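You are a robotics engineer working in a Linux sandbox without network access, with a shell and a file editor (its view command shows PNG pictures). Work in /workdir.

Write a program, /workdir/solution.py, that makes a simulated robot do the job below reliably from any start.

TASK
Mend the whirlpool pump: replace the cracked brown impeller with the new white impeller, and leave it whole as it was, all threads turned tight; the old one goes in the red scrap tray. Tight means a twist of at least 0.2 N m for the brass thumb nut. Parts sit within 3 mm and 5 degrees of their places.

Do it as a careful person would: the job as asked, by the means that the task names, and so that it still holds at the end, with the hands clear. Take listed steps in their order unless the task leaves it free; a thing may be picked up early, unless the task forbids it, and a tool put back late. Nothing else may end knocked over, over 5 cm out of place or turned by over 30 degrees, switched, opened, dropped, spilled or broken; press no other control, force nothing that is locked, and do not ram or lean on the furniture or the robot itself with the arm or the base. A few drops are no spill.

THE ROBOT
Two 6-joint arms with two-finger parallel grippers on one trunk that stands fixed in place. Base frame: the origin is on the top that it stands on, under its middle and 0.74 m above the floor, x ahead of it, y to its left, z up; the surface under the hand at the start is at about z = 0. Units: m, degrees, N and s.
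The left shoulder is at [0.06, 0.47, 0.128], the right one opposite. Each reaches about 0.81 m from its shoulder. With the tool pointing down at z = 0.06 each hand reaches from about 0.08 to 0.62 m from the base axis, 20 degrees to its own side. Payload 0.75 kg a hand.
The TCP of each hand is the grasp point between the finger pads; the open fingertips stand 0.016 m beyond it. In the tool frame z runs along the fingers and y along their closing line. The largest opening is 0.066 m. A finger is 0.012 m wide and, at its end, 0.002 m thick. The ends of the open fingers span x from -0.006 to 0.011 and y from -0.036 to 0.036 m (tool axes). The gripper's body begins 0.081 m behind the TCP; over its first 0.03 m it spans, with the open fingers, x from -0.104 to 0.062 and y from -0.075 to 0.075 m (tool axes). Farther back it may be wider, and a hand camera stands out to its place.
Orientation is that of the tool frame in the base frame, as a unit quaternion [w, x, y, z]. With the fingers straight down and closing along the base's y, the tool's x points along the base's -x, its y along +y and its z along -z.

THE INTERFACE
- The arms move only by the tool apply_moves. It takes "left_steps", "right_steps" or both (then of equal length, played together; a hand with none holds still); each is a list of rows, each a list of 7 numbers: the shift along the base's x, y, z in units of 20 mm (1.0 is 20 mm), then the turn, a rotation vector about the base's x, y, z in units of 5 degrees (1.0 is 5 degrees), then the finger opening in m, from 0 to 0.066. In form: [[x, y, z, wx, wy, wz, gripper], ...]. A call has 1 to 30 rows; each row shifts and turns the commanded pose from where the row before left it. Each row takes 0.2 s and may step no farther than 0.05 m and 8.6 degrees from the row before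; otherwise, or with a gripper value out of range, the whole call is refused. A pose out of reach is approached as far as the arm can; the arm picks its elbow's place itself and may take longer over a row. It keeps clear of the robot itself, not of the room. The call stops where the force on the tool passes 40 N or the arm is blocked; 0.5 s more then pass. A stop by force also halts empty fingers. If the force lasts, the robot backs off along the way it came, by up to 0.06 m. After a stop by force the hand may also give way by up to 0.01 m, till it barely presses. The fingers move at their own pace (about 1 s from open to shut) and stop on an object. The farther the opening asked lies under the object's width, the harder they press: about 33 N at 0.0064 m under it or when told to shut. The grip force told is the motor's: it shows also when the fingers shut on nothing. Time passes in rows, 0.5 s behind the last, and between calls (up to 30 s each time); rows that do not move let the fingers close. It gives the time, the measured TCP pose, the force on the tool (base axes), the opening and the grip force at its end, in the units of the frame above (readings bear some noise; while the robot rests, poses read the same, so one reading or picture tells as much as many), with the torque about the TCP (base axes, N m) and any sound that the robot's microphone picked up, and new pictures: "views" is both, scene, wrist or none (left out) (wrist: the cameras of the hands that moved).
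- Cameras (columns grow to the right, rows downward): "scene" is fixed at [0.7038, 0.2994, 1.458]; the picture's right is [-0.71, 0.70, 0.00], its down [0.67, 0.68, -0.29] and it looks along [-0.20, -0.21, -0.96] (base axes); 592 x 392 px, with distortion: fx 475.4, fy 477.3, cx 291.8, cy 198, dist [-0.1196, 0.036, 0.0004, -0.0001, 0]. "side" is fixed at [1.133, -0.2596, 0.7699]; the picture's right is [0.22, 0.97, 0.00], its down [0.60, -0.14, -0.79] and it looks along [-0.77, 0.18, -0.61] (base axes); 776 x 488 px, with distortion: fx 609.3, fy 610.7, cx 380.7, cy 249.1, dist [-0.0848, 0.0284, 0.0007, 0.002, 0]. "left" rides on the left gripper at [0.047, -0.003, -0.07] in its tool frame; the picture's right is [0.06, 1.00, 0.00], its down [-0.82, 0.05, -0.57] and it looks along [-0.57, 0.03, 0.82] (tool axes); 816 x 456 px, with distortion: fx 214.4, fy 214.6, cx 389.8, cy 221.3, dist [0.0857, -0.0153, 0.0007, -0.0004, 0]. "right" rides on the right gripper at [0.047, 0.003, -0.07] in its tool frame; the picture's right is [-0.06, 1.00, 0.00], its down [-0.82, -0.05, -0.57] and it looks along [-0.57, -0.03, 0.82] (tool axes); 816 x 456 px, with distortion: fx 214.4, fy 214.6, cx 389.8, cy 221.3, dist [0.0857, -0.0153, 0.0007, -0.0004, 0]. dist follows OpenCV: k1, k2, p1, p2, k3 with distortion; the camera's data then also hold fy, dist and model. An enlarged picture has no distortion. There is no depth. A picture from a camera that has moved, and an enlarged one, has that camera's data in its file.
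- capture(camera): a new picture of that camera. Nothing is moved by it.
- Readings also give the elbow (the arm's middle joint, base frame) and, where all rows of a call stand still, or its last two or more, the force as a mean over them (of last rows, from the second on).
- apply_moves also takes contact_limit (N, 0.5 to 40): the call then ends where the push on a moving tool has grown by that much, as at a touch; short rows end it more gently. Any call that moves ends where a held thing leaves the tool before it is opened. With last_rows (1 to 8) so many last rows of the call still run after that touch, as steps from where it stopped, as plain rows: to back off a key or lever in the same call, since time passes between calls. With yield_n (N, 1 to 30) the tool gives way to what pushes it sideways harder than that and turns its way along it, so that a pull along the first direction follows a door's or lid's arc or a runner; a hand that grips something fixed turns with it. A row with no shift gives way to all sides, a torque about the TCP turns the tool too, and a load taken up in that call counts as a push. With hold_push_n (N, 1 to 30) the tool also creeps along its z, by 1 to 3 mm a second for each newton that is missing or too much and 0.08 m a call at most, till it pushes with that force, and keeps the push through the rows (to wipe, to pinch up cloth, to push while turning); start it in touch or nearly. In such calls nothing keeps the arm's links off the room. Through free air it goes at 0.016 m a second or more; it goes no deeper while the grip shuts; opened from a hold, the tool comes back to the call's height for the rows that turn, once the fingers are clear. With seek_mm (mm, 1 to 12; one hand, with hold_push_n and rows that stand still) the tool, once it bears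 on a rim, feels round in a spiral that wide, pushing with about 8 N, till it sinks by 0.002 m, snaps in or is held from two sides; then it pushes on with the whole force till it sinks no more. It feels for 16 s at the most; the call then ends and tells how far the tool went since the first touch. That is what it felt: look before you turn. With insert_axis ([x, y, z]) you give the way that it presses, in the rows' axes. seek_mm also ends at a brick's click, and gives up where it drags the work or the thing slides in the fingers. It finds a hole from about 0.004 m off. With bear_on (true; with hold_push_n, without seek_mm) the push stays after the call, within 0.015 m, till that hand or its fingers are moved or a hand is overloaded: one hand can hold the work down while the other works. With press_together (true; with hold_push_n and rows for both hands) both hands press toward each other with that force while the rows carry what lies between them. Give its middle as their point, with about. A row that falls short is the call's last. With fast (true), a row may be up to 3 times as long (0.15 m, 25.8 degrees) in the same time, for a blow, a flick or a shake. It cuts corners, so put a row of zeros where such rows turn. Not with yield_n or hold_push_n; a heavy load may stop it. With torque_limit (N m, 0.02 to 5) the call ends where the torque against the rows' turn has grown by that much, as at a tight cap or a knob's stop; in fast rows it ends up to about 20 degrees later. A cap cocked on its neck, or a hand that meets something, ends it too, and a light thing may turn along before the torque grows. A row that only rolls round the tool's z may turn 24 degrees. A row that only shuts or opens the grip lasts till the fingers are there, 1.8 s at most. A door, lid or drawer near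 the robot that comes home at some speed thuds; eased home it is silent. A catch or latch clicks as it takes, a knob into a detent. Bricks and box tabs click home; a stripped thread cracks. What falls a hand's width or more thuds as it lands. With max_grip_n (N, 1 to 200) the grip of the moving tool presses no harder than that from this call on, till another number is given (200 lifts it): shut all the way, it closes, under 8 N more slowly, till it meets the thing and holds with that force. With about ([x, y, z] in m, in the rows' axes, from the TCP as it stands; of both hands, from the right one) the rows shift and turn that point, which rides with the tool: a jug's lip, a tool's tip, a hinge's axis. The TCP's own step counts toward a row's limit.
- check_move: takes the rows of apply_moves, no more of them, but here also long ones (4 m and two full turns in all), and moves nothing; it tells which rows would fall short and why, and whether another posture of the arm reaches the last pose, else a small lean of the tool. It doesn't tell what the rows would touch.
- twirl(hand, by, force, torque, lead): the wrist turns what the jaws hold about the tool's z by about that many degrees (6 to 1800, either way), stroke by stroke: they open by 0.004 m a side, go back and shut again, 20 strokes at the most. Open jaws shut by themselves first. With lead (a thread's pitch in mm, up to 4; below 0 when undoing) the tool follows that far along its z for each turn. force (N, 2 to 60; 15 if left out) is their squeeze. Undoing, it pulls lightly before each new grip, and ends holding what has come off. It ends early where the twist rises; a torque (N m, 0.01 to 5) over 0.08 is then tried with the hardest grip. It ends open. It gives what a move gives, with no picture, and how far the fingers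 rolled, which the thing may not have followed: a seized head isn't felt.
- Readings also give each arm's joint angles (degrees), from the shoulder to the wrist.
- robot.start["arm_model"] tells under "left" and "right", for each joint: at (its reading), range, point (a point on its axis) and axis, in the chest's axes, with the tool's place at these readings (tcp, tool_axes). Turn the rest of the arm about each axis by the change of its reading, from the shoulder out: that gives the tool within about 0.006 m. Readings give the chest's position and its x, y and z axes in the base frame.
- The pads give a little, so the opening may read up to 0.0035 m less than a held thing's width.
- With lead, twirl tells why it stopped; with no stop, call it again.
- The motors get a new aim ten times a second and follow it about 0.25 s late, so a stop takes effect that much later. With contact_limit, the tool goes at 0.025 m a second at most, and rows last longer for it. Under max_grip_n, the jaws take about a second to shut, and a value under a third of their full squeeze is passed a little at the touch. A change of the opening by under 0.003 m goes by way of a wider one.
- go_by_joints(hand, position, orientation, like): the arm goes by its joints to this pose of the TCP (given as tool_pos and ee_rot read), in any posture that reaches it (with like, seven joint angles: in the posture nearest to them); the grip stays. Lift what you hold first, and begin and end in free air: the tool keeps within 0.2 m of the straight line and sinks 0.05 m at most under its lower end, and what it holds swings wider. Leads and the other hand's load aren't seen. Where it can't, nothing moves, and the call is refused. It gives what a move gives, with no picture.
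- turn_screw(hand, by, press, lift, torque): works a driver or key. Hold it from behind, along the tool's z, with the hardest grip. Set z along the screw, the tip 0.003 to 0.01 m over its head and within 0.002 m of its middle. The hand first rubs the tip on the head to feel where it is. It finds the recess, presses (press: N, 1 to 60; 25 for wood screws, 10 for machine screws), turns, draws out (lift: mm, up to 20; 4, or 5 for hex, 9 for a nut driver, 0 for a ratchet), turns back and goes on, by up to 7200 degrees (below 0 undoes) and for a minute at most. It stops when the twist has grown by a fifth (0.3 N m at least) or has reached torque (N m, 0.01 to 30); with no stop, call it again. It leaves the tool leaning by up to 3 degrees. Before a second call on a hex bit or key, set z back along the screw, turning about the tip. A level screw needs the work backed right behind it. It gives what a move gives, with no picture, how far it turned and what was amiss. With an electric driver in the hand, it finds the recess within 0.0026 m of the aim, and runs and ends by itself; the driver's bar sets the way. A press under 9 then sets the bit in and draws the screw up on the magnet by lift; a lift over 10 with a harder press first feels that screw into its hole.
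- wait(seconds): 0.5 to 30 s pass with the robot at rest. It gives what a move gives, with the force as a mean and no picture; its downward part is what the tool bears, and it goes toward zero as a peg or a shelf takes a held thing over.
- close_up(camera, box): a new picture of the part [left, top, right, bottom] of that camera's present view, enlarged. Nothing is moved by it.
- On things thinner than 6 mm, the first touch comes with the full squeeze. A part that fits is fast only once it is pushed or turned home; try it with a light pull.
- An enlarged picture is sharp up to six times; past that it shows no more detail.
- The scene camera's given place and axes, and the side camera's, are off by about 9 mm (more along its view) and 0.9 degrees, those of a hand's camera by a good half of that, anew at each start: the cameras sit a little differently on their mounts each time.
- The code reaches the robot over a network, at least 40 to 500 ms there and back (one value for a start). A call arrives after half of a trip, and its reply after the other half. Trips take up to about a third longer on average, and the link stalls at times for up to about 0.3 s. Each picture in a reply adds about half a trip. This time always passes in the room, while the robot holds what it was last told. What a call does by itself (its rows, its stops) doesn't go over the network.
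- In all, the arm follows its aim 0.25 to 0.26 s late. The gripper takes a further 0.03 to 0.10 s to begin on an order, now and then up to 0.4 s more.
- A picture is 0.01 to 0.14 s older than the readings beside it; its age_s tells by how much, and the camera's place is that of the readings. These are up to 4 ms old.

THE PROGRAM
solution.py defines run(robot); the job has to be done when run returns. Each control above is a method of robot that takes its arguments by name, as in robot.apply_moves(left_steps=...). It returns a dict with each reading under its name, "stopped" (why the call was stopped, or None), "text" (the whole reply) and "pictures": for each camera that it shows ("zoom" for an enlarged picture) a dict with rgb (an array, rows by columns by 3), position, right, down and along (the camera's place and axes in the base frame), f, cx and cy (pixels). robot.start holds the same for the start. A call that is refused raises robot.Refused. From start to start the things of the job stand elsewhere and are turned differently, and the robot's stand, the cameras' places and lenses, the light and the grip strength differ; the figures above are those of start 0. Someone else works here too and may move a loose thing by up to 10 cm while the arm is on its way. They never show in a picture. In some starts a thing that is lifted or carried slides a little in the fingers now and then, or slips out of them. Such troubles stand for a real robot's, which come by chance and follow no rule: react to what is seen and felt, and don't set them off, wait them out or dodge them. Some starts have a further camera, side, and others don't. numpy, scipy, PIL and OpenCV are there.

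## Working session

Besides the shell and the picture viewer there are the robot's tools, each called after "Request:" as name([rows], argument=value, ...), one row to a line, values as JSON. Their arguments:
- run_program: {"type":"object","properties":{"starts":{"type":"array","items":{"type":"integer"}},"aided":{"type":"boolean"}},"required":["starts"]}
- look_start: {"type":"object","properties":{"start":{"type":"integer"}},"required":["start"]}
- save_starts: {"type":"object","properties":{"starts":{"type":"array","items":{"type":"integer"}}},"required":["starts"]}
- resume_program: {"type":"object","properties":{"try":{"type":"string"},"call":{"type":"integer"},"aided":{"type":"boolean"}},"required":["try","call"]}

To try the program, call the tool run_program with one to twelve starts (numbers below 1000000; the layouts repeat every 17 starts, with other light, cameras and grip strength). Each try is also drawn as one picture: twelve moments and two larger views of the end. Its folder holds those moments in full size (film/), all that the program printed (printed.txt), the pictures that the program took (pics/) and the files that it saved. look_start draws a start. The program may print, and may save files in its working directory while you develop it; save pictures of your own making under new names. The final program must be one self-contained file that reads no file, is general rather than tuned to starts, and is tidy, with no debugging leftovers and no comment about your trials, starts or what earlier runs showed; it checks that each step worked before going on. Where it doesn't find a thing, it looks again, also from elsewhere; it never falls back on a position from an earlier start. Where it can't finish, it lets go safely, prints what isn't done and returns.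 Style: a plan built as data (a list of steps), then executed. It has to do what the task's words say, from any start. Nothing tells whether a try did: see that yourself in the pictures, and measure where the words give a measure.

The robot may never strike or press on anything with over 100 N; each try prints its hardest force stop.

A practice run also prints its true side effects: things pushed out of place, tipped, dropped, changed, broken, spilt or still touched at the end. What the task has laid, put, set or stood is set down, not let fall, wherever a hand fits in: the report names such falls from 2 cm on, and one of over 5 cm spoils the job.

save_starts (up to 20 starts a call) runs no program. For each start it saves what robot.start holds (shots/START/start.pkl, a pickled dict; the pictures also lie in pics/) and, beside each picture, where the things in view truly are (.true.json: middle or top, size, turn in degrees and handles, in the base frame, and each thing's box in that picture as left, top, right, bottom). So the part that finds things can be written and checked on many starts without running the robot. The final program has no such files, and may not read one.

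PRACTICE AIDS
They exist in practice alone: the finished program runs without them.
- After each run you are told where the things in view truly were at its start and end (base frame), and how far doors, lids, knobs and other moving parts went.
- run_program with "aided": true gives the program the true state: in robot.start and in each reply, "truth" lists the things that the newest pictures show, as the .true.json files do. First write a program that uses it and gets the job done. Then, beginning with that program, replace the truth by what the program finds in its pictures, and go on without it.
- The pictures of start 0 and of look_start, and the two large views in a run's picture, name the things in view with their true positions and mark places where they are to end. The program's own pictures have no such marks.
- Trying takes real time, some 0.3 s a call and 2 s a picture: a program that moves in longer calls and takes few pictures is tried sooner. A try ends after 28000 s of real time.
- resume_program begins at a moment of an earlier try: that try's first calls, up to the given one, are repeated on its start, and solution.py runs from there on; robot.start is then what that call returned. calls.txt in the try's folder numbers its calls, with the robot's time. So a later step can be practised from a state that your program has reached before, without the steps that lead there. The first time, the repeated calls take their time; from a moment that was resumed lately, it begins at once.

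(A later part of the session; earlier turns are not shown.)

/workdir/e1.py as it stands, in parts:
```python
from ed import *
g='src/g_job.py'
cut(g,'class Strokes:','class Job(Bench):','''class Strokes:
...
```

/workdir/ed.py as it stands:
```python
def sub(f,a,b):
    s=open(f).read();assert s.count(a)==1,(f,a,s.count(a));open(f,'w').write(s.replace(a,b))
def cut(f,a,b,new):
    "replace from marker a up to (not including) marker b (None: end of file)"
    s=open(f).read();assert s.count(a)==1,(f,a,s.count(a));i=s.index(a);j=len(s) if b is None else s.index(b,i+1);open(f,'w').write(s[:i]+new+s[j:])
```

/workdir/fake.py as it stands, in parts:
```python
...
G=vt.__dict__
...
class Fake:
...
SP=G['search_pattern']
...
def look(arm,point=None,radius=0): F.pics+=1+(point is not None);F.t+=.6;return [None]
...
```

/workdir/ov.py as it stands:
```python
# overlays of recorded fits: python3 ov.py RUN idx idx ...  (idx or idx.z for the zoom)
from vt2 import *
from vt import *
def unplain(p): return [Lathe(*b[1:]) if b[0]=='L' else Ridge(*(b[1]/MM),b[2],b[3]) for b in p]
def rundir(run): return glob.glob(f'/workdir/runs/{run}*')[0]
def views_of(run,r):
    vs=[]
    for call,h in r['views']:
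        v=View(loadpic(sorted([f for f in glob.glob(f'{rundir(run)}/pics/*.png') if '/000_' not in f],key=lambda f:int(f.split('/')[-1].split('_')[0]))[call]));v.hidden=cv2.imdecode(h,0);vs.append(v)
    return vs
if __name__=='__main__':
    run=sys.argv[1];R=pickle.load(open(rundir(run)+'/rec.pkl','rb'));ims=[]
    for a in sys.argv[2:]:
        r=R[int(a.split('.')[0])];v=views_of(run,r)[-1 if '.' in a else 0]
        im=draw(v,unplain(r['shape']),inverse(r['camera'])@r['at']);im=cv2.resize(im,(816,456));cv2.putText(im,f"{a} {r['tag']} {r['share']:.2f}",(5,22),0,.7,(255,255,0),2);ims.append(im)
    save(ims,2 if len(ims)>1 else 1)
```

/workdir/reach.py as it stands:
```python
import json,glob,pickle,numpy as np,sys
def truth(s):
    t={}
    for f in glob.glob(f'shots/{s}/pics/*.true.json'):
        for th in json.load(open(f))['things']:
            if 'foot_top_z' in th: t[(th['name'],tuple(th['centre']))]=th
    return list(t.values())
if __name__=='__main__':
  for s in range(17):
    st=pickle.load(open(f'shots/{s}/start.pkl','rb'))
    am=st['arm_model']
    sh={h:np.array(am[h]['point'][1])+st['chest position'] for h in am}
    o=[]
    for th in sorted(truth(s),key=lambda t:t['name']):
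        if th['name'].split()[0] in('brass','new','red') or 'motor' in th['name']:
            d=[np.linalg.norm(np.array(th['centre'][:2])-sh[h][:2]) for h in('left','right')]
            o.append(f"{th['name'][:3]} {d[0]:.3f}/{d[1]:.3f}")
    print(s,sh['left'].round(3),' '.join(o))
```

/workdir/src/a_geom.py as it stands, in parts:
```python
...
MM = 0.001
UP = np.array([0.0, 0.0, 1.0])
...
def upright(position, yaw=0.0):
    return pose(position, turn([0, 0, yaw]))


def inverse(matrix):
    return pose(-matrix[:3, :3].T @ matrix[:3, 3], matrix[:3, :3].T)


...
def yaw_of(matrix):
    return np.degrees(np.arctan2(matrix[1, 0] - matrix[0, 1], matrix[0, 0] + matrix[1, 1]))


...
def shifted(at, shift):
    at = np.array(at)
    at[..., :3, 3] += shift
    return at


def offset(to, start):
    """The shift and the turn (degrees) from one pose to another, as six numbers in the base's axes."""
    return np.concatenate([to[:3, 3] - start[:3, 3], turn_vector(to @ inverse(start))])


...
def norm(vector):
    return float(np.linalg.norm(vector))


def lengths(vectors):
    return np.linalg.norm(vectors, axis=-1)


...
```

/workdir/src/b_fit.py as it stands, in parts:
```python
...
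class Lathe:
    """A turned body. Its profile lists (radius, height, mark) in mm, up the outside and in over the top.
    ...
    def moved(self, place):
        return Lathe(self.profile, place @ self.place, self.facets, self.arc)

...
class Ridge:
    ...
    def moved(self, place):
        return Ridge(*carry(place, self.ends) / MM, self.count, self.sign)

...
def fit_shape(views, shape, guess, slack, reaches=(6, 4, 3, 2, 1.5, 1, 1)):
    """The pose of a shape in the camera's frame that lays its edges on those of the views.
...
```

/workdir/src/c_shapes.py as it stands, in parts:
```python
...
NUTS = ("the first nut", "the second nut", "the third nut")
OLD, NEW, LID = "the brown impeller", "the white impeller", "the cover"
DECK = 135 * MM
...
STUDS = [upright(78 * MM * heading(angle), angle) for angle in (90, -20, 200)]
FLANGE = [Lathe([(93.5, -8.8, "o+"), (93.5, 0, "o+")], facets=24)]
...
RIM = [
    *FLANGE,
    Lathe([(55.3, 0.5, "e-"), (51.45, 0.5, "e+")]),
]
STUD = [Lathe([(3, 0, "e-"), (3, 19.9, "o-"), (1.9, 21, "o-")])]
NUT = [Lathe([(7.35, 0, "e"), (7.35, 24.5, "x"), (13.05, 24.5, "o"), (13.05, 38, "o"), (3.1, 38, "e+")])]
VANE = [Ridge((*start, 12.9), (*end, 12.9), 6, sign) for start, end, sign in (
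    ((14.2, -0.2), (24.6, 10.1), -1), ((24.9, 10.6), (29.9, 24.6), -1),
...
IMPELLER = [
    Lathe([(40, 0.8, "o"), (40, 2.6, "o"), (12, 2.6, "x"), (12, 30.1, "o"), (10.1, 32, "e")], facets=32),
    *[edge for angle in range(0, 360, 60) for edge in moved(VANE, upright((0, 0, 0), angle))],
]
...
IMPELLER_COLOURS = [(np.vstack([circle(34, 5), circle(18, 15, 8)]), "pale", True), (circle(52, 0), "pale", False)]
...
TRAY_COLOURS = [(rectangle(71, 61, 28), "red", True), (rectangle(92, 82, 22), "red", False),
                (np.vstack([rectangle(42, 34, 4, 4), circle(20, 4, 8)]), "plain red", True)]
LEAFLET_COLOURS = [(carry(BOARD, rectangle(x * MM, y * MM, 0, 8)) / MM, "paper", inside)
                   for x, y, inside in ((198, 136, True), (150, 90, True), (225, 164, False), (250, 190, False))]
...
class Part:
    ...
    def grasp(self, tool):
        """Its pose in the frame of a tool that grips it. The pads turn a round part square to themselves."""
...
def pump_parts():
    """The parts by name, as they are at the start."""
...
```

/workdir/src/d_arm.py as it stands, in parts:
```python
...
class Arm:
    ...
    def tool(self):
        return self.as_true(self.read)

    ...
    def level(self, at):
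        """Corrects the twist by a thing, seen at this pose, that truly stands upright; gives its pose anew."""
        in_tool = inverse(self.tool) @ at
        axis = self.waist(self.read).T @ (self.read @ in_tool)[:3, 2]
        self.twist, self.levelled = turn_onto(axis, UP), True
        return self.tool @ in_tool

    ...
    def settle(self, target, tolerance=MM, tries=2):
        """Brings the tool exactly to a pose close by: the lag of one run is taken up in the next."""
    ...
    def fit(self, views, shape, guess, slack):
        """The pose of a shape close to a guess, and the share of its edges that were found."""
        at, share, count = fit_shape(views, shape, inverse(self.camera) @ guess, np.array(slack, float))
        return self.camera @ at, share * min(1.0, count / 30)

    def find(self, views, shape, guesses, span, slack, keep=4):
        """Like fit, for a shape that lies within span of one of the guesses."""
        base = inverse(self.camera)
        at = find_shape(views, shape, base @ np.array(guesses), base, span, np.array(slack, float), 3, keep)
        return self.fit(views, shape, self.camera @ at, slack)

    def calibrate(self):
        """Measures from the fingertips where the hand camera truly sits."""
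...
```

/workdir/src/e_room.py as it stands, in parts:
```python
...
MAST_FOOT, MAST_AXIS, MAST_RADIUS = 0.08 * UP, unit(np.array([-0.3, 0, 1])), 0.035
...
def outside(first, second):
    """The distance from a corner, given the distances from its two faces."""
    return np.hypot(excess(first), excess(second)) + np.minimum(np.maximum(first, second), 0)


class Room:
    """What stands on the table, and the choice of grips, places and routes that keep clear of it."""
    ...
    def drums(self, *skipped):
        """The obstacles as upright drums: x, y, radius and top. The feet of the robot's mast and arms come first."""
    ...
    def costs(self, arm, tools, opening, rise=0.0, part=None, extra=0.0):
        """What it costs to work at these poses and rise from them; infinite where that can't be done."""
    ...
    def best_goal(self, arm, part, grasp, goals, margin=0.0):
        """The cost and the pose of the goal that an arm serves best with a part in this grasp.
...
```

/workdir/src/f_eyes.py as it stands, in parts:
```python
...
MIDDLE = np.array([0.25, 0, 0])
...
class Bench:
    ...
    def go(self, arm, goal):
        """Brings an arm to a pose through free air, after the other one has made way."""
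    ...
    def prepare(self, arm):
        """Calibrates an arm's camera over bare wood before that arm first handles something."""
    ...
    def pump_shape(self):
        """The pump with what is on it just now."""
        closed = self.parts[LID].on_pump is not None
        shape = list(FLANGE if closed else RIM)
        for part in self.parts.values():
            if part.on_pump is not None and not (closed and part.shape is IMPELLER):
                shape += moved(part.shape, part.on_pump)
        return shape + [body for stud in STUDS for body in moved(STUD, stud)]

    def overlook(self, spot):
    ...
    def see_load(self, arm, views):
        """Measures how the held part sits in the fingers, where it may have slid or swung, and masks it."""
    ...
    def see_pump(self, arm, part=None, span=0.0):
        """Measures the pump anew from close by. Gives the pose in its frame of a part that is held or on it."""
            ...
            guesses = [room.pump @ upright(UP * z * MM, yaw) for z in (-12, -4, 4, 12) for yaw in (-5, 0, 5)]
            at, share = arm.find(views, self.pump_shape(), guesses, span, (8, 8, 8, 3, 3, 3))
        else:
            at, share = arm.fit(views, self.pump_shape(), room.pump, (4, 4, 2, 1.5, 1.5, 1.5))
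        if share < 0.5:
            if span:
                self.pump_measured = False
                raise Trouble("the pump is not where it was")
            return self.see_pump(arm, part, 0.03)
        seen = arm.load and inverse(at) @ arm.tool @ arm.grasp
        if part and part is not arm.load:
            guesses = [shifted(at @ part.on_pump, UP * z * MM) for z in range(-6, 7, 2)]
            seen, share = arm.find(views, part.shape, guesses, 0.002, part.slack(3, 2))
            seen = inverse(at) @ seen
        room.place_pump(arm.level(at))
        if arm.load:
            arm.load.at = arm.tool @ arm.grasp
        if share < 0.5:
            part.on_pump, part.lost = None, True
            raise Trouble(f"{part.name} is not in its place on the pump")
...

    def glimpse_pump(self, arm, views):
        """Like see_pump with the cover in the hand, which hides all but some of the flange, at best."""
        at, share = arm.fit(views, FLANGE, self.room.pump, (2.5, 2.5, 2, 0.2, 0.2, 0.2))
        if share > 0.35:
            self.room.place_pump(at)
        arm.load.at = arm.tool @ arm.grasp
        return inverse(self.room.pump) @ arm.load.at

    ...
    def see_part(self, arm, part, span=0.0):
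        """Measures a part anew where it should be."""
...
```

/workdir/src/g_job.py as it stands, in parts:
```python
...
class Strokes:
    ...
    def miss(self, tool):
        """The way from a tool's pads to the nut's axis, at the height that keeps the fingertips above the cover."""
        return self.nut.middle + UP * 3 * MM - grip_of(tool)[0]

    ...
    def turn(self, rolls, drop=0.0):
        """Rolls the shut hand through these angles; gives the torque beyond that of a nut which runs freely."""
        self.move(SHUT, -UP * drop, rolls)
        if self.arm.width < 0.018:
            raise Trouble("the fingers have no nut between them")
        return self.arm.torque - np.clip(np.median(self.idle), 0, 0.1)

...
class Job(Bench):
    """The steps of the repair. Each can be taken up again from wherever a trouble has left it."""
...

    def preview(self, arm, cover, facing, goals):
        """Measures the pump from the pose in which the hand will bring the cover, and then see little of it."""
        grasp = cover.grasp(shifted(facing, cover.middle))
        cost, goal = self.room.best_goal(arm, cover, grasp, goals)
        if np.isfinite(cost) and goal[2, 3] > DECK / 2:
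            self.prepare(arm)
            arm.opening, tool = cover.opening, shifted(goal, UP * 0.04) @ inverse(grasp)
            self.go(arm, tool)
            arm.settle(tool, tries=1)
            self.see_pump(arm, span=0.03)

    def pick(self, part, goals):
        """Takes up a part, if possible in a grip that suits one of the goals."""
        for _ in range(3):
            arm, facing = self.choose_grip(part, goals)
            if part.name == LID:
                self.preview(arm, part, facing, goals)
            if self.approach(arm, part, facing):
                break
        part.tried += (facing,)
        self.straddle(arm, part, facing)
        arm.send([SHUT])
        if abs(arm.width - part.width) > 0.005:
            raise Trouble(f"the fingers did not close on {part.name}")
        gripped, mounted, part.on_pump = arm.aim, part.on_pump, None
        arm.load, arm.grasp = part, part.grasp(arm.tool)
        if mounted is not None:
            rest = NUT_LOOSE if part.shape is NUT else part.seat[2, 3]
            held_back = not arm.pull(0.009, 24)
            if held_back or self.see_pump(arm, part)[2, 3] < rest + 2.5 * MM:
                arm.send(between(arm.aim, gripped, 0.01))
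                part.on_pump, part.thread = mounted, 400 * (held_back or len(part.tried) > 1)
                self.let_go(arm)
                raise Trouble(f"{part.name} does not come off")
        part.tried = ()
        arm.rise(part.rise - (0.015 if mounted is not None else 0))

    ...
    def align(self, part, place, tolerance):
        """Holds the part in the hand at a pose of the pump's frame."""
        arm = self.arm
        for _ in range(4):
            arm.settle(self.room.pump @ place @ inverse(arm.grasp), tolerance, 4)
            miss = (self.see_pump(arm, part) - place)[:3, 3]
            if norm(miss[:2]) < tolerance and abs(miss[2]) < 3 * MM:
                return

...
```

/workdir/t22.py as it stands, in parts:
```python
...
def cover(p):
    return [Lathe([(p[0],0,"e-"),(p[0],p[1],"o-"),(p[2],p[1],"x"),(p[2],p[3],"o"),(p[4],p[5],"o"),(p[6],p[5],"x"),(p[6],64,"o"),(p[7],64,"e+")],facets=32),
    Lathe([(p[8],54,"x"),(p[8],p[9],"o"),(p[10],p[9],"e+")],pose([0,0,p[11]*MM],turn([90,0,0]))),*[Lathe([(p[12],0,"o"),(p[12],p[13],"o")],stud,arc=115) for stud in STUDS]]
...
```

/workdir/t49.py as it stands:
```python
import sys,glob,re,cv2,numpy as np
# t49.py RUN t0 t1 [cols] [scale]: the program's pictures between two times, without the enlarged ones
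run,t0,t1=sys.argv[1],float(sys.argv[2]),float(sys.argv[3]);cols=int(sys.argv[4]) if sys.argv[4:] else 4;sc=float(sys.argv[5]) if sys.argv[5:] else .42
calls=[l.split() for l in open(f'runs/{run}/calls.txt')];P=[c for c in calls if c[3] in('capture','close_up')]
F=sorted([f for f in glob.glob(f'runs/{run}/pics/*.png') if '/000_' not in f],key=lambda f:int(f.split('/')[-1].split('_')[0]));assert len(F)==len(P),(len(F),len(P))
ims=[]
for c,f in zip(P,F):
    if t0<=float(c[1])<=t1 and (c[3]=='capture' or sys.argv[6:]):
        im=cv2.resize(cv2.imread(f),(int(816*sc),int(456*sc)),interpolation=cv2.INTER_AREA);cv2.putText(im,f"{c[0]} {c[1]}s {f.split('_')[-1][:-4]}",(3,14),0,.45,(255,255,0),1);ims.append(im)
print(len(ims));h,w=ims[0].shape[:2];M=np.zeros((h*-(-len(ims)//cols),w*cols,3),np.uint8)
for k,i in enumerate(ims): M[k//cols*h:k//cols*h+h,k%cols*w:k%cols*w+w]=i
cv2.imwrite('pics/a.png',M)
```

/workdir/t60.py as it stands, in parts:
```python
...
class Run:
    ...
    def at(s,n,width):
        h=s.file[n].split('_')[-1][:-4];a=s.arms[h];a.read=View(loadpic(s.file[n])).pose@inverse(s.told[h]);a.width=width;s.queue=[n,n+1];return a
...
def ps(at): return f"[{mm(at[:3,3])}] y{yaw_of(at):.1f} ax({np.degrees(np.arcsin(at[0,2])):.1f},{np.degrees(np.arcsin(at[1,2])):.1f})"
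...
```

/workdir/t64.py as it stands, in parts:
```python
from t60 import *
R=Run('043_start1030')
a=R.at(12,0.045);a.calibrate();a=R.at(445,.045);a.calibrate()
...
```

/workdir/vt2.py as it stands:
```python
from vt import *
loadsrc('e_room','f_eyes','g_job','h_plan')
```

```bash
cd /workdir && export OMP_NUM_THREADS=1 && ls runs/*/rec.pkl | wc -l && ls runs/*/rec.pkl | tail -32 | tr '\n' ' ' && cat > t65.py <<'E'
from t60 import *
R=Run('043_start1030')
a=R.at(12,0.045);a.calibrate();a=R.at(445,.045);a.calibrate()
job=Job.__new__(Job);job.robot=R;job.parts=pump_parts();job.arms=list(R.arms.values());job.room=Room(job.arms,list(job.parts.values()));job.arm=a
for k in NUTS+(LID,OLD): job.parts[k].on_pump=None
p=upright([.3349,.068,.136],111.8);job.pump_measured=True
imp=job.parts[NEW]
a=R.at(455,.044);v=a.look();at,sh=a.find(v,IMPELLER,[upright([*(a.tool[:2,3]),z*MM],y) for y in range(0,60,10) for z in(-8,4,12)],.06,(8,8,8,6,6,6),8);imp.at=a.level(at)
for n in(458,461,464): a=R.at(n,.044);job.see_part(a,imp)
a.load=imp;a.grasp=imp.grasp(a.tool);a=R.at(467,.023);job.see_load(a,a.look())
for d in (-1,0,1):
    job.room.pump=upright(p[:3,3],111.8+d);a=R.at(469,.023);job.see_pump(a,imp,.03);print(d,ps(job.room.pump))
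    for n in(471,476,478,493): a=R.at(n,.023);job.see_pump(a,imp);print('   ',n,ps(job.room.pump))
import resource;print(resource.getrusage(0).ru_maxrss/1024)
E
python3 t65.py; cat src/e_room.py
```

```text
57
runs/022_start3/rec.pkl runs/022_start6/rec.pkl runs/023_start1/rec.pkl runs/023_start12/rec.pkl runs/023_start2/rec.pkl runs/023_start7/rec.pkl runs/027_start141/rec.pkl runs/027_start143/rec.pkl runs/027_start157/rec.pkl runs/029_start158/rec.pkl runs/029_start159/rec.pkl runs/029_start163/rec.pkl runs/029_start171/rec.pkl runs/030_start159/rec.pkl runs/031_start158/rec.pkl runs/031_start159/rec.pkl runs/031_start163/rec.pkl runs/031_start2/rec.pkl runs/032_start172/rec.pkl runs/032_start173/rec.pkl runs/032_start178/rec.pkl runs/032_start179/rec.pkl runs/033_start178/rec.pkl runs/033_start179/rec.pkl runs/038_start172/rec.pkl runs/038_start178/rec.pkl runs/038_start181/rec.pkl runs/038_start182/rec.pkl runs/039_start183/rec.pkl runs/039_start185/rec.pkl runs/039_start186/rec.pkl runs/039_start189/rec.pkl -1 [339.1 60.8 136.6] y116.1 ax(0.0,0.0)
    471 [339.1 61.5 136.1] y115.7 ax(0.0,0.0)
    476 [339.2 61.7 135.6] y115.5 ax(0.0,0.0)
    478 [339.4 61.6 135.8] y116.4 ax(0.0,0.0)
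    493 [339.2 61.4 135.8] y116.2 ax(0.0,0.0)
0 [339.0 60.9 136.5] y106.5 ax(0.0,0.0)
    471 [339.1 61.4 136.0] y106.1 ax(0.0,0.0)
    476 [339.1 61.6 135.5] y106.0 ax(0.0,0.0)
    478 [339.3 61.2 135.7] y106.0 ax(0.0,0.0)
    493 [339.2 61.5 135.8] y106.2 ax(0.0,0.0)
1 [339.0 60.9 136.6] y113.2 ax(0.0,0.0)
    471 [338.9 61.0 136.0] y111.6 ax(0.0,0.0)
    476 [339.0 61.3 135.5] y111.4 ax(0.0,0.0)
    478 [339.1 61.0 135.7] y111.3 ax(0.0,0.0)
    493 [339.1 61.3 135.8] y111.2 ax(0.0,0.0)
403.69140625


# ---------------------------------------------------------------- room for the arms

HAND_BALLS = np.array([(0, -55, -96, 22), (0, -20, -96, 22), (0, 20, -96, 22), (0, 55, -96, 22), (-76, 0, -108, 32),
                       (-90, 0, -95, 18), (-40, 0, -104, 25), (40, 0, -90, 22), (0, 0, -135, 38),
                       (0, 0, -170, 35)]) * MM
FINGER_BALLS = np.array([(2, 1, 12, 4), (1, 5, -8, 9), (0, 8, -35, 16), (0, 10, -62, 20)]) * MM
LINK_RADII = np.array([28, 28, 28, 28, 22, 16, 16, 19, 28, 28, 28, 28, 28, 28, 28]) * MM
SPINS = np.arange(-165.0, 166, 15)
LEANS, TILTED_LEANS = np.array([0.0, 10, 20, 30, 40, 45, 50]), np.arange(-50.0, 56, 5)
LEAFLET_TOP = 0.265
MAST_FOOT, MAST_AXIS, MAST_RADIUS = 0.08 * UP, unit(np.array([-0.3, 0, 1])), 0.035
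WOBBLE, DETOUR = 12, 12


def outside(first, second):
    """The distance from a corner, given the distances from its two faces."""
    return np.hypot(excess(first), excess(second)) + np.minimum(np.maximum(first, second), 0)


class Room:
    """What stands on the table, and the choice of grips, places and routes that keep clear of it."""

    def __init__(self, arms, parts):
        self.arms, self.parts = arms, parts
        self.pump = self.leaflet = self.tray = self.table = self.free = self.edges = None
        self.floor = LEAFLET_TOP

    def place_pump(self, at):
        self.pump = at
        for part in self.parts:
            if part.on_pump is not None:
                part.at = at @ part.on_pump

    def place_part(self, part, at):
        """Notes where a part was seen. One on the pump tells where that is, and a nut how high it is screwed."""
        if part.on_pump is None:
            part.at = at
            return
        shift = carry(at, UP * part.pinch) - part.middle
        if part.shape is NUT:
            height = np.clip(part.on_pump[2, 3] + shift[2], NUT_TIGHT, NUT_LOOSE + MM)
            shift[2] -= height - part.on_pump[2, 3]
            part.on_pump = shifted(part.seat, UP * (height - NUT_TIGHT))
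        self.place_pump(shifted(self.pump, shift))

    def map_table(self, view, camera):
        """Notes for points all over the table how much bare wood lies round each."""
        points = grid(np.array([0.15, 0, 0]), 0.75, 0.01)
        wood, _ = view.read_off(view.tints["wood"], carry(inverse(camera), points))
        wood = cv2.morphologyEx(wood.astype(np.uint8), cv2.MORPH_CLOSE, np.ones((2, 2), np.uint8))
        self.table = points[::3, ::3].reshape(-1, 3)
        self.free = 0.01 * cv2.distanceTransform(wood, cv2.DIST_L2, 5)[::3, ::3].ravel()
        if np.sum(self.free > 0.025) < 20:
            raise Trouble("the scene camera shows no table")
        self.edges = ConvexHull(self.table[self.free > 0.025, :2]).equations

    def on_table(self, spots):
        return np.max(spots[..., :2] @ self.edges[:, :2].T + self.edges[:, 2], -1) < 0.02

    def within_reach(self, spots):
        """Whether spots are on the table, and a hand can look down on them."""
        reach = np.min([lengths((spots - arm.shoulder)[..., :2]) for arm in self.arms], 0)
        return self.on_table(spots) & (reach > 0.17) & (reach < 0.72)

    def drums(self, *skipped):
        """The obstacles as upright drums: x, y, radius and top. The feet of the robot's mast and arms come first."""
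        drums = [(0, 0, 0.05, 0.12), *[(*arm.shoulder[:2], 0.11, 0.12) for arm in self.arms]]
        if self.pump is not None:
            x, y, deck = self.pump[:3, 3]
            drums += [(x, y, 0.093, deck - 3 * MM)]
            drums += [(x, y, 0.022, 0.015) for x, y, _ in carry(self.pump, rectangle(0.07, 0.07, 0, 4))]
            drums += [(*(self.pump @ stud)[:2, 3], 3 * MM, deck + STUD_TIP) for stud in STUDS]
        if self.tray is not None:
            drums += [(x, y, 0.008, 0.03) for x, y, _ in carry(self.tray, rectangle(0.074, 0.064, 0, 6))]
        for part in self.parts:
            if part.at is not None and not part.lost and part not in skipped:
                drums += part.drums()
        return np.array(drums)

    def clearance(self, arm, tools, opening, part=None, laden=False):
        """How far the arm keeps from all but the part, at each of these poses; if laden, with its load."""
        finger = FINGER_BALLS + [0, opening / 2, 0, 0]
        balls = [HAND_BALLS, finger, finger * [1, -1, 1, 1]]
        if laden:
            rim = carry(arm.grasp, circle(arm.load.radius - 0.01, 0.01, 8))
            balls.append(np.column_stack([rim, np.full(8, 0.01)]))
        balls = np.vstack(balls)
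        hand = tools[..., None, :3, 3] + balls[:, :3] @ np.swapaxes(tools[..., :3, :3], -1, -2)
        elbow, wrist, _ = arm.skeleton(tools)
        links = [wrist + (elbow - wrist) * k for k in np.linspace(0, 1, 11)]
        links += [elbow + (arm.shoulder - elbow) * k for k in (0.1, 0.2, 0.3, 0.4)]
        centres = np.concatenate([hand, np.stack(links, -2)], -2)
        drums = self.drums(part, arm.load)
        gaps = outside(lengths(centres[..., None, :2] - drums[:, :2]) - drums[:, 2], centres[..., 2:] - drums[:, 3])
        gaps = np.minimum(gaps.min(-1), lengths(np.cross(centres - MAST_FOOT, MAST_AXIS)) - MAST_RADIUS)
        if self.leaflet is not None:
            x, y, z = np.moveaxis(carry(inverse(self.leaflet), centres), -1, 0)
            front, back = -0.89 * (y + 0.0965) + 0.455 * z, 0.977 * (y - 0.0965) + 0.212 * z
            across = np.where(z > LEAFLET_TOP, np.hypot(y - 0.039, z - LEAFLET_TOP), np.maximum(front, back))
            gaps = np.minimum(gaps, outside(np.abs(x) - 0.21, across) - 0.008)
        gaps = gaps - np.concatenate([balls[:, 3], LINK_RADII])
        return np.minimum(gaps.min(-1), (hand[..., 2] - balls[:, 3] + 0.005 * (balls[:, 2] > 0)).min(-1) - self.floor)

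    def costs(self, arm, tools, opening, rise=0.0, part=None, extra=0.0):
        """What it costs to work at these poses and rise from them; infinite where that can't be done."""
        ends = np.stack([tools, shifted(tools, UP * rise)])
        costs = extra + arm.strain(ends).max(0) + tilt_of(-tools) / 10
        order = np.argsort(costs)
        judged, costs[order[300:]] = order[:300], np.inf
        gaps = self.clearance(arm, ends[:, judged], opening, part).min(0)
        costs[judged] += np.where(gaps > 0, np.interp(gaps, (0, 0.007, 0.025), (22, 1.8, 0)), np.inf)
        return costs

    def spots(self, part, tilts=(0,)):
        """The poses with these tilts at which a part can be laid on the free table, and what speaks against each.

        To stand up a part that is laid tilted, a hand needs more room round it and the middle of its reach.
        """
        drums = self.drums(part)
        taken = (lengths(self.table[:, None, :2] - drums[:, :2]) - drums[:, 2]).min(1)
        spare = np.minimum(self.free, taken) - part.radius
        extra = 5 * lengths((self.table - self.pump[:3, 3])[:, :2]) + 40 * excess(0.08 - spare)
        if any(tilts):
            reach = np.min([lengths((self.table - arm.shoulder)[:, :2]) for arm in self.arms], 0)
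            extra += 10 + tilts[0] / 6 + 60 * excess(0.15 - spare) + 40 * excess(np.abs(reach - 0.37) - 0.06)
        chosen = np.flatnonzero(spare > 0.025)
        chosen = chosen[np.argsort(extra[chosen])[:400 // len(tilts)]]
        turned = [upright((0, 0, 0), yaw) @ part.resting(tilt) for yaw in range(0, 360, 30) for tilt in tilts]
        goals = shifted(np.tile(turned, (len(chosen), 1, 1, 1)), self.table[chosen, None])
        return goals.reshape(-1, 4, 4), np.repeat(extra[chosen], len(turned))

    def ways_aside(self, part):
        """The sets of goals at which a part may be laid aside.

        A nut that can't be stood up at once is laid on its side, left to tip over onto that, or put on its head.
        """
        ways = ((0,), (84, -84), (115, -115), (180,))[part.endwise:4 if part.shape is NUT else 1]
        return [self.spots(part, tilts) for tilts in ways]

    def seats(self, part):
        """The poses in which a part sits in its place on the pump, and what speaks against each."""
        goals = [self.pump @ part.seat @ upright((0, 0, 0), yaw) for yaw in range(0, 360, part.period or 15)]
        return np.array(goals), np.zeros(len(goals))

    def in_tray(self):
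        """The poses in which an impeller lies about in the middle of the red tray, and what speaks against each."""
        spots = grid(UP * 4 * MM, 0.012, 0.012).reshape(-1, 3)
        goals = [self.tray @ upright(spot, yaw) for spot in spots for yaw in range(0, 360, 20)]
        return np.array(goals), np.repeat(150 * lengths(spots[:, :2]), 18)

    def best_goal(self, arm, part, grasp, goals, margin=0.0):
        """The cost and the pose of the goal that an arm serves best with a part in this grasp.

        On the pump, the hand camera has to see enough of it: it must not look back, and better not outward.
        """
        poses, extra = goals
        if not len(poses):
            return np.inf, None
        tools = poses @ inverse(grasp)
        if poses[0, 2, 3] > DECK / 2:
            _, yaws, leans = grip_of(tools)
            outward = np.sum(heading(yaws) * (poses - self.pump)[:, :3, 3], 1) / norm(STUDS[0][:3, 3])
            extra = np.where(leans < -12, np.inf, extra + 3 * excess(outward) ** 2)
        costs = self.costs(arm, tools, part.opening, part.rise + margin, part, extra)
        return costs.min(), poses[costs.argmin()]

    def best_grip(self, part, goals, at_work):
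        """The cost, the arm and its tool's facing with which a part is best taken up to reach one of the goals.

        Where that can't be done well at once, it is taken up to be laid aside. A facing is the tool's pose for a grip
        at the origin.
        """
        options, axis, tilted = [], part.at[:3, 2], tilt_of(part.at) > 15
        middle = part.middle + UP * excess(0.012 - part.middle[2])
        for arm in self.arms:
            yaws = np.append(bearing(middle - arm.shoulder) + SPINS, bearing(axis) + np.arange(0, 360 * tilted, 90))
            facings = grip_pose(np.zeros(3), yaws[:, None], TILTED_LEANS if tilted else LEANS).reshape(-1, 4, 4)
            askew = np.abs(facings[:, :3, 1] @ axis) * tilted
            askew = np.sqrt(excess(1 - askew ** 2)) if part.endwise else askew
            extra = np.where(askew < 0.72, 15 * askew + 120 * askew ** 2, np.inf) + 0.7 * (arm is not at_work)
            for failed in part.tried:
                extra += 30 * excess(1 - lengths((facings - failed).reshape(-1, 16)))
            costs = self.costs(arm, shifted(facings, middle), part.opening, part.rise, part, extra)
            options += [(cost, arm, facing) for cost, facing in zip(costs, facings) if np.isfinite(cost)]
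        best = np.inf, None, None
        for detour, way in [(0, goals), *[(DETOUR, way) for way in self.ways_aside(part)]]:
            for cost, arm, facing in sorted(options, key=lambda option: option[0]):
                if cost + detour + way[1].min(initial=np.inf) < best[0]:
                    grasp = part.grasp(shifted(facing, part.middle))
                    cost += detour + self.best_goal(arm, part, grasp, way, 0.015)[0]
                    best = min(best, (cost, arm, facing), key=lambda option: option[0])
        return best

    def stance(self, nut):
        """The arm, its tool's facing and the range of rolls from that with which a nut is turned in the least time.

        Where the hand has to lean to reach the nut, it wobbles as it rolls, and that limits the range.
        """
        options, point, rolls = [], carry(self.pump @ nut.seat, UP * (nut.pinch + 3 * MM)), np.arange(-160.0, 161, 5)
        for arm, lean in product(self.arms, np.arange(0, 31, 2.5)):
            facing = grip_pose(np.zeros(3), bearing(point - arm.shoulder), lean)
            tools = shifted(rolled(facing, rolls), point)
            wobble = np.abs(angle_between(tools[:, :3, 1], UP) - 90)
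            costs = self.costs(arm, tools, STROKE_GAP, 0.036, nut, np.where(wobble < WOBBLE, lean / 2, np.inf))
            for count in range(7, len(rolls) + 1):
                means = np.lib.stride_tricks.sliding_window_view(costs, count).mean(1)
                first = means.argmin()
                seconds = 2400 * 4.0 / (5 * count - 5) + 7 * means[first]
                options.append((seconds, arm, facing, rolls[first], rolls[first + count - 1]))
        cost, *stance = min(options, key=lambda option: option[0])
        if not np.isfinite(cost):
            raise Trouble(f"no arm has room to turn {nut.name}")
        return stance

    def vantage(self, arms, point, places, at_work=None):
        """The best arm and pose among those that bring a point to one of these places in the tool's frame."""
        options = []
        for arm in arms:
            tools = grip_pose(np.zeros(3), (bearing(point - arm.shoulder) + SPINS)[:, None], LEANS).reshape(-1, 4, 4)
            tools[:, :3, 3] = point
            tools = np.concatenate([tools @ pose(-np.array(place)) for place in places])
            costs = self.costs(arm, tools, OPEN)
            options.append((costs.min() + 4 * (arm is not at_work), arm, tools[costs.argmin()]))
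        cost, arm, tool = min(options, key=lambda option: option[0])
        if not np.isfinite(cost):
            raise NoRoom("no arm has room to look there")
        return arm, tool

    def route(self, arm, goal):
        """Poses that lead from the arm's aim to a goal: up, round the shoulder, and down again."""
        def polar(tool):
            point, yaw, lean = grip_of(tool)
            span = point - arm.shoulder
            return np.array([norm(span[:2]), bearing(span), point[2], wrap(yaw - bearing(span)), lean])

        def poses(states):
            radius, waist, height, spin, lean = np.moveaxis(states, -1, 0)
            points = arm.shoulder * [1, 1, 0] + radius[..., None] * heading(waist) + height[..., None] * UP
            return arm.in_reach(grip_pose(points, waist + spin, lean))

        def via(end, radius, height, spin, lean):
            return [min(end[0], radius), end[1], max(end[2], height), end[3] * spin, max(end[4], lean)]

        start, end = polar(arm.as_true(arm.aim)), polar(goal)
        corners = np.array([[start, via(start, *choice), via(end, *choice), end] for choice in product(
            (1.0, 0.42, 0.34, 0.26), np.arange(0.15, 0.44, 0.035), (1, 0), (-90, 15, 35))])
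        legs = np.diff(corners, axis=1)
        shifts = np.hypot(np.hypot(legs[..., 0], legs[..., 2]), np.radians(legs[..., 1]) * corners[:, 1:, 0])
        rows = np.maximum(shifts / 0.028, np.hypot(legs[..., 1] + legs[..., 3], legs[..., 4]) / 8)
        tools = poses(corners[:, :3, None] + legs[:, :, None] * np.linspace(0, 1, 13)[:, None])
        gaps = self.clearance(arm, shifted(tools, -0.012 * UP), arm.opening, laden=arm.load is not None)
        ends = min(gaps[0, 0, 0], gaps[0, -1, -1], 0.0)
        blocked = (gaps < ends - 0.004) | (np.isinf(arm.strain(tools)) & np.isfinite(arm.strain(tools[0, 0, 0])))
        costs = np.sum((rows + 1) * (1 + 8 * np.mean(excess(1 - gaps / 0.04) ** 2, 2) + 1000 * blocked.mean(2)), 1)
        best = costs.argmin()
        if blocked[best].sum() > 2:
            raise NoRoom(f"the {arm.side} arm finds no free way")
        route = []
        for corner, leg, count in zip(corners[best], legs[best], np.ceil(rows[best]).astype(int)):
            if count:
                route += list(poses(corner + leg * np.minimum(np.arange(1, count + 2) / count, 1)[:, None]))
        return route[:-1] + [goal]
```

```bash
cd /workdir && export OMP_NUM_THREADS=1 && cat > t66.py <<'E'
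import resource,sys,tracemalloc
sys.argv=['x'];exec(open('fake.py').read().split("if __name__=='__main__':\n  for n")[0])
print('base',resource.getrusage(0).ru_maxrss/1024)
tracemalloc.start();PK={}
def watch(cls,name):
    f=getattr(cls,name)
    def g(*a,**k):
        tracemalloc.reset_peak();c=tracemalloc.get_traced_memory()[0];r=f(*a,**k);PK[name]=max(PK.get(name,0),(tracemalloc.get_traced_memory()[1]-c)/1e6);return r
    setattr(cls,name,g)
for n in('clearance','map_table','spots'): watch(Room,n)
F=Fake(10);G['run'](F);print(PK,resource.getrusage(0).ru_maxrss/1024)
s=F.scene
for name,pat,pitch,yaws in(('tray',TRAY_COLOURS,.02,np.arange(0,180,20)),('leaf',LEAFLET_COLOURS,.025,np.arange(0,360,12)),('imp',IMPELLER_COLOURS,.01,(0,))):
    tracemalloc.reset_peak();c=tracemalloc.get_traced_memory()[0];SP(s,s.pose,pat,MIDDLE,.6,pitch,yaws);print(name,(tracemalloc.get_traced_memory()[1]-c)/1e6)
E
python3 t66.py | tail -8; python3 -c "
import resource,numpy,cv2,scipy.spatial,scipy.spatial.transform;print('imports',resource.getrusage(0).ru_maxrss/1024)"
```

```text
screw the third nut on tight
  the third nut is tight at 0.56 N m
take the hands away
The pump is mended.
{'clearance': 1028.881866, 'map_table': 16.709152, 'spots': 7.618817} 1122.11328125
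tray 18.942306
leaf 10.099336
imp 42.585784
imports 77.1953125
```

```bash
cd /workdir && export OMP_NUM_THREADS=1 && cp -r src bak/src11b && python3 - <<'E'
from ed import *
sub('src/e_room.py','''        drums = self.drums(part, arm.load)
        gaps = outside(lengths(centres[..., None, :2] - drums[:, :2]) - drums[:, 2], centres[..., 2:] - drums[:, 3])
        gaps = np.minimum(gaps.min(-1), lengths(np.cross(centres - MAST_FOOT, MAST_AXIS)) - MAST_RADIUS)
''','''        gaps = lengths(np.cross(centres - MAST_FOOT, MAST_AXIS)) - MAST_RADIUS
        for x, y, radius, top in self.drums(part, arm.load):
            gaps = np.minimum(gaps, outside(lengths(centres[..., :2] - (x, y)) - radius, centres[..., 2] - top))
''')
E
cat ed.py; cat > t67.py <<'E'
from ov import *
import sys
SH=[b for st in STUDS for b in moved(STUD,st)]
for d in sorted(glob.glob('runs/*/rec.pkl'))[::-1][int(sys.argv[1]):44:2]:
    run=d.split('/')[1];R=pickle.load(open(d,'rb'))
    for i,r in enumerate(R):
        if not(r['tag'].startswith('pump') and r['slack'][0]==8 and len(r['shape'])>1 and r['shape'][1][0]=='L' and r['shape'][1][1][0][0]==55.3 and r['share']>.5): continue
        try: vs=views_of(run,r)
        except Exception as e: continue
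        at=inverse(r['camera'])@r['at'];out=[]
        for y in np.arange(-21,22,3):
            f,s,c=fit_shape(vs,SH,at@upright((0,0,0),y),np.array([.3,.3,.3,.1,.1,2]),(4,3,2,1.5,1))
            out.append((s*min(1,c/30),yaw_of(inverse(at)@f),c))
        b=max(out);o=max([x for x in out if abs(x[1]-b[1])>2.5])
        print(run,i,r['tag'],f"w{r['width']*1000:.0f} best {b[0]:.2f} y{b[1]:5.1f} n{b[2]:3d}   next {o[0]:.2f} y{o[1]:5.1f} n{o[2]}",flush=True)
E
(timeout 280 python3 t67.py 0 > /tmp/a0 &  timeout 280 python3 t67.py 1 > /tmp/a1; wait); cat /tmp/a0 /tmp/a1
```

```text
def sub(f,a,b):
    s=open(f).read();assert s.count(a)==1,(f,a,s.count(a));open(f,'w').write(s.replace(a,b))
def cut(f,a,b,new):
    "replace from marker a up to (not including) marker b (None: end of file)"
    s=open(f).read();assert s.count(a)==1,(f,a,s.count(a));i=s.index(a);j=len(s) if b is None else s.index(b,i+1);open(f,'w').write(s[:i]+new+s[j:])
039_start189 76 pump30 w44 best 0.01 y-15.0 n 41   next 0.01 y-18.0 n68
039_start189 93 pump5 w22 best 0.60 y -0.1 n 36   next 0.05 y -3.0 n27
039_start189 102 pump30 w66 best 0.62 y -0.1 n 83   next 0.18 y  3.0 n91
039_start185 84 pump30 w44 best 0.77 y  0.2 n120   next 0.18 y -3.4 n82
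039_start185 100 pump5 w23 best 0.82 y -0.0 n 96   next 0.07 y -9.0 n119
039_start185 107 pump30 w65 best 0.77 y -0.1 n 85   next 0.11 y -6.1 n35
039_start186 77 pump30 w44 best 0.57 y  0.1 n116   next 0.09 y  6.3 n144
039_start186 93 pump5 w22 best 0.66 y -0.0 n 61   next 0.06 y -3.0 n52
039_start186 100 pump30 w66 best 0.65 y -0.1 n144   next 0.16 y -5.5 n119
039_start183 76 pump30 w44 best 0.60 y  0.8 n 20   next 0.07 y-12.3 n96
039_start183 92 pump5 w22 best 0.77 y  0.0 n 52   next 0.17 y  6.2 n48
039_start183 99 pump30 w66 best 0.75 y  0.2 n 96   next 0.24 y  4.0 n90
```

```bash
cd /workdir && export OMP_NUM_THREADS=1 && for d in $(ls runs/*/rec.pkl | tail -30); do echo -n "$(dirname $d | cut -c6-):$(ls $(dirname $d)/pics 2>/dev/null | wc -l) "; done; echo; python3 ov.py 039_start189 76 77 93 102; grep -n "#7[4-9] " runs/039_start189/log.txt
```

```text
023_start1:0 023_start12:0 023_start2:0 023_start7:0 027_start141:0 027_start143:0 027_start157:0 029_start158:0 029_start159:0 029_start163:0 029_start171:0 030_start159:0 031_start158:0 031_start159:0 031_start163:0 031_start2:0 032_start172:0 032_start173:0 032_start178:0 032_start179:0 033_start178:0 033_start179:0 038_start172:0 038_start178:0 038_start181:0 038_start182:0 039_start183:506 039_start185:536 039_start186:542 039_start189:506 
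492: 382  675.1   #74 cov 0.77 [-177.7 216.5 60.6] y89.3 ax(0.1,-0.2)
502: 390  684.4   #75 cov 0.71 [-181.1 211.3 0.7] y90.4 ax(0.4,0.2)
507: 392  694.0  #76 pump30 0.84 [280.6 -18.3 134.8] y144.2 ax(-0.6,0.2)
508: 392  694.0  #77 imp 0.80 [280.5 -18.1 139.5] y144.4 ax(-0.8,0.5)
514: 395  699.9  #78 imp 0.80 [279.3 -17.7 140.1] y144.0 ax(-0.1,0.2)
517: 398  702.4  #79 imp 0.82 [279.4 -17.7 139.8] y143.7 ax(0.1,0.2)
```

View /workdir/pics/a.png

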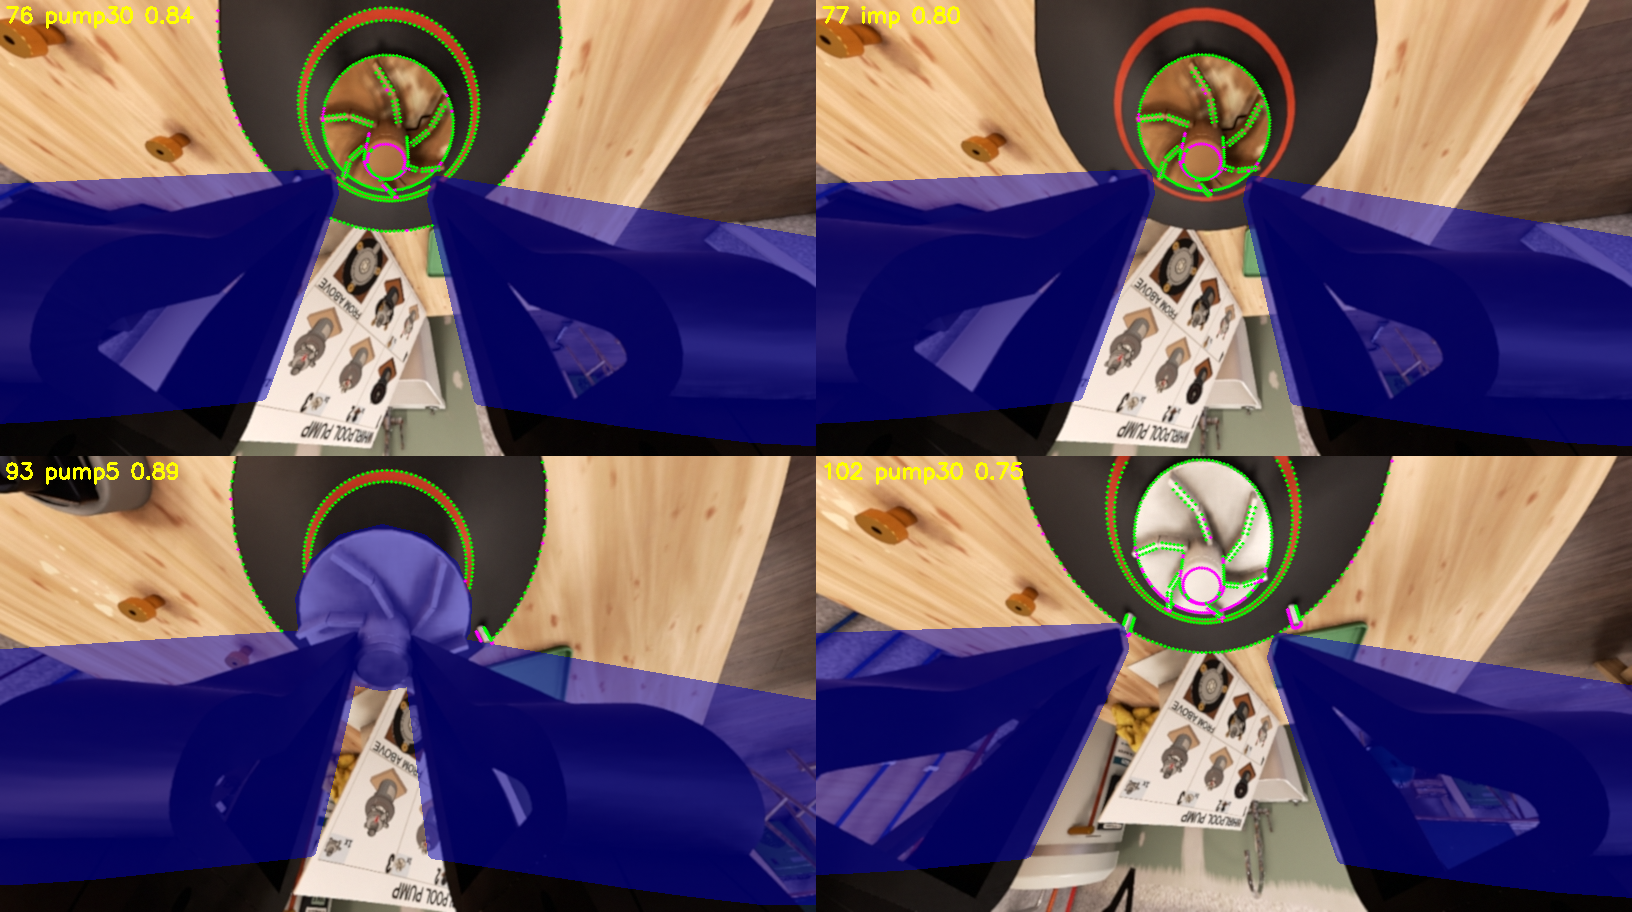

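```bash
cd /workdir && export OMP_NUM_THREADS=1 && python3 - <<'E'
from ed import *
sub('src/c_shapes.py','''RIM = [
    *FLANGE,
    Lathe([(55.3, 0.5, "e-"), (51.45, 0.5, "e+")]),
]
STUD = [Lathe([(3, 0, "e-"), (3, 19.9, "o-"), (1.9, 21, "o-")])]
''','''RIM = [*FLANGE, Lathe([(55.3, 0.5, "e-"), (51.45, 0.5, "e+")])]
SHANKS = [Lathe([(3, 0, "e-"), (3, 19.9, "o-"), (1.9, 21, "o-")], stud) for stud in STUDS]
''')
sub('src/f_eyes.py','''        """The pump with what is on it just now."""
''','''        """The pump with what is on it just now, but for an impeller's vanes, which don't tell the pump's turn."""
''')
sub('src/f_eyes.py','''                shape += moved(part.shape, part.on_pump)
        return shape + [body for stud in STUDS for body in moved(STUD, stud)]
''','''                shape += [body.moved(part.on_pump) for body in part.shape if isinstance(body, Lathe)]
        return shape + SHANKS
''')
sub('src/f_eyes.py','''            return self.see_pump(arm, part, 0.03)
        seen = arm.load''','''            return self.see_pump(arm, part, 0.03)
        if self.parts[LID].on_pump is None:
            at = self.set_by_studs(arm, views, at)
        seen = arm.load''')
sub('src/f_eyes.py','''    def glimpse_pump(self''','''    def set_by_studs(self, arm, views, at):
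        """The open pump's pose with the turn that its studs show; where none shows, with the turn that it had."""
        fits = [arm.fit(views, SHANKS, at @ upright((0, 0, 0), yaw), (0.3, 0.3, 0.3, 0.1, 0.1, 2))
                for yaw in range(-15, 16, 3)]
        turned, _ = max([(self.room.pump, 0.42), *fits], key=lambda fit: fit[1])
        return at @ upright((0, 0, 0), yaw_of(inverse(at) @ turned))

    def glimpse_pump(self''')
cut('src/g_job.py','''    def preview(self''','''    def pick(self''','''    def preview(self, arm, cover, facing, goals):
        """Measures the pump on the way by which the hand will bring the cover down, and then see little of it."""
        grasp = cover.grasp(shifted(facing, cover.middle))
        cost, goal = self.room.best_goal(arm, cover, grasp, goals)
        if np.isfinite(cost) and goal[2, 3] > DECK / 2:
            self.prepare(arm)
            for height in (0.09, 0.04):
                arm.opening, tool = cover.opening, shifted(goal, UP * height) @ inverse(grasp)
                if np.isfinite(self.room.costs(arm, tool[None], cover.opening, part=cover)[0]):
                    self.go(arm, tool)
                    arm.settle(tool, tries=1)
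                    self.see_pump(arm, span=0.03)

''')
sub('src/g_job.py','''            miss = (self.see_pump(arm, part) - place)[:3, 3]
            if norm(miss[:2]) < tolerance and abs(miss[2]) < 3 * MM:
''','''            miss = offset(self.see_pump(arm, part), place)
            if norm(miss[:2]) < tolerance and abs(miss[2]) < 3 * MM and (abs(miss[5]) < 2 or not part.period):
''')
E
grep -n "STUD\b" src/*.py; sed -i 's/\[b for st in STUDS for b in moved(STUD,st)\]/SHANKS/' t6[1-7].py; python3 t65.py; python3 t64.py | tail -2; cat runs/043_start1043/printed.txt runs/043_start1060/printed.txt runs/043_start1020/printed.txt | grep -B1 "^  " | grep -v tight
```

```text
-1 [339.1 60.8 136.6] y110.8 ax(0.0,0.0)
    471 [339.1 61.6 136.1] y111.1 ax(0.0,0.0)
    476 [339.1 61.7 135.5] y111.2 ax(0.0,0.0)
    478 [339.2 61.3 135.8] y111.2 ax(0.0,0.0)
    493 [339.1 61.3 135.8] y111.2 ax(0.0,0.0)
0 [339.0 60.9 136.5] y111.8 ax(0.0,0.0)
    471 [339.0 61.5 136.1] y111.2 ax(0.0,0.0)
    476 [339.1 61.6 135.5] y111.2 ax(0.0,0.0)
    478 [339.2 61.2 135.8] y111.2 ax(0.0,0.0)
    493 [339.1 61.3 135.8] y111.2 ax(0.0,0.0)
1 [339.0 60.8 136.6] y112.8 ax(0.0,0.0)
    471 [338.9 61.1 136.0] y111.4 ax(0.0,0.0)
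    476 [339.0 61.4 135.5] y111.3 ax(0.0,0.0)
    478 [339.1 61.1 135.7] y111.3 ax(0.0,0.0)
    493 [339.1 61.3 135.8] y111.2 ax(0.0,0.0)
391.76953125
6.0 [339.1 61.6 136.1] y111.2 ax(0.0,0.0)
501 with vanes at 0 [334.6 68.3 136.0] y112.0 ax(0.0,0.0)
put the cover back
  the cover is not where it should be
--
put the cover back
  the cover is not where it should be
--
  the third nut is not where it should be
```

```bash
cd /workdir && export OMP_NUM_THREADS=1 && python3 t66.py | tail -5; python3 t49.py 043_start1043 470 800 6 0.32
```

```text
The pump is mended.
{'clearance': 47.990741, 'map_table': 16.709184, 'spots': 7.618816} 165.125
tray 18.942298
leaf 10.099385
imp 42.585784
47
```

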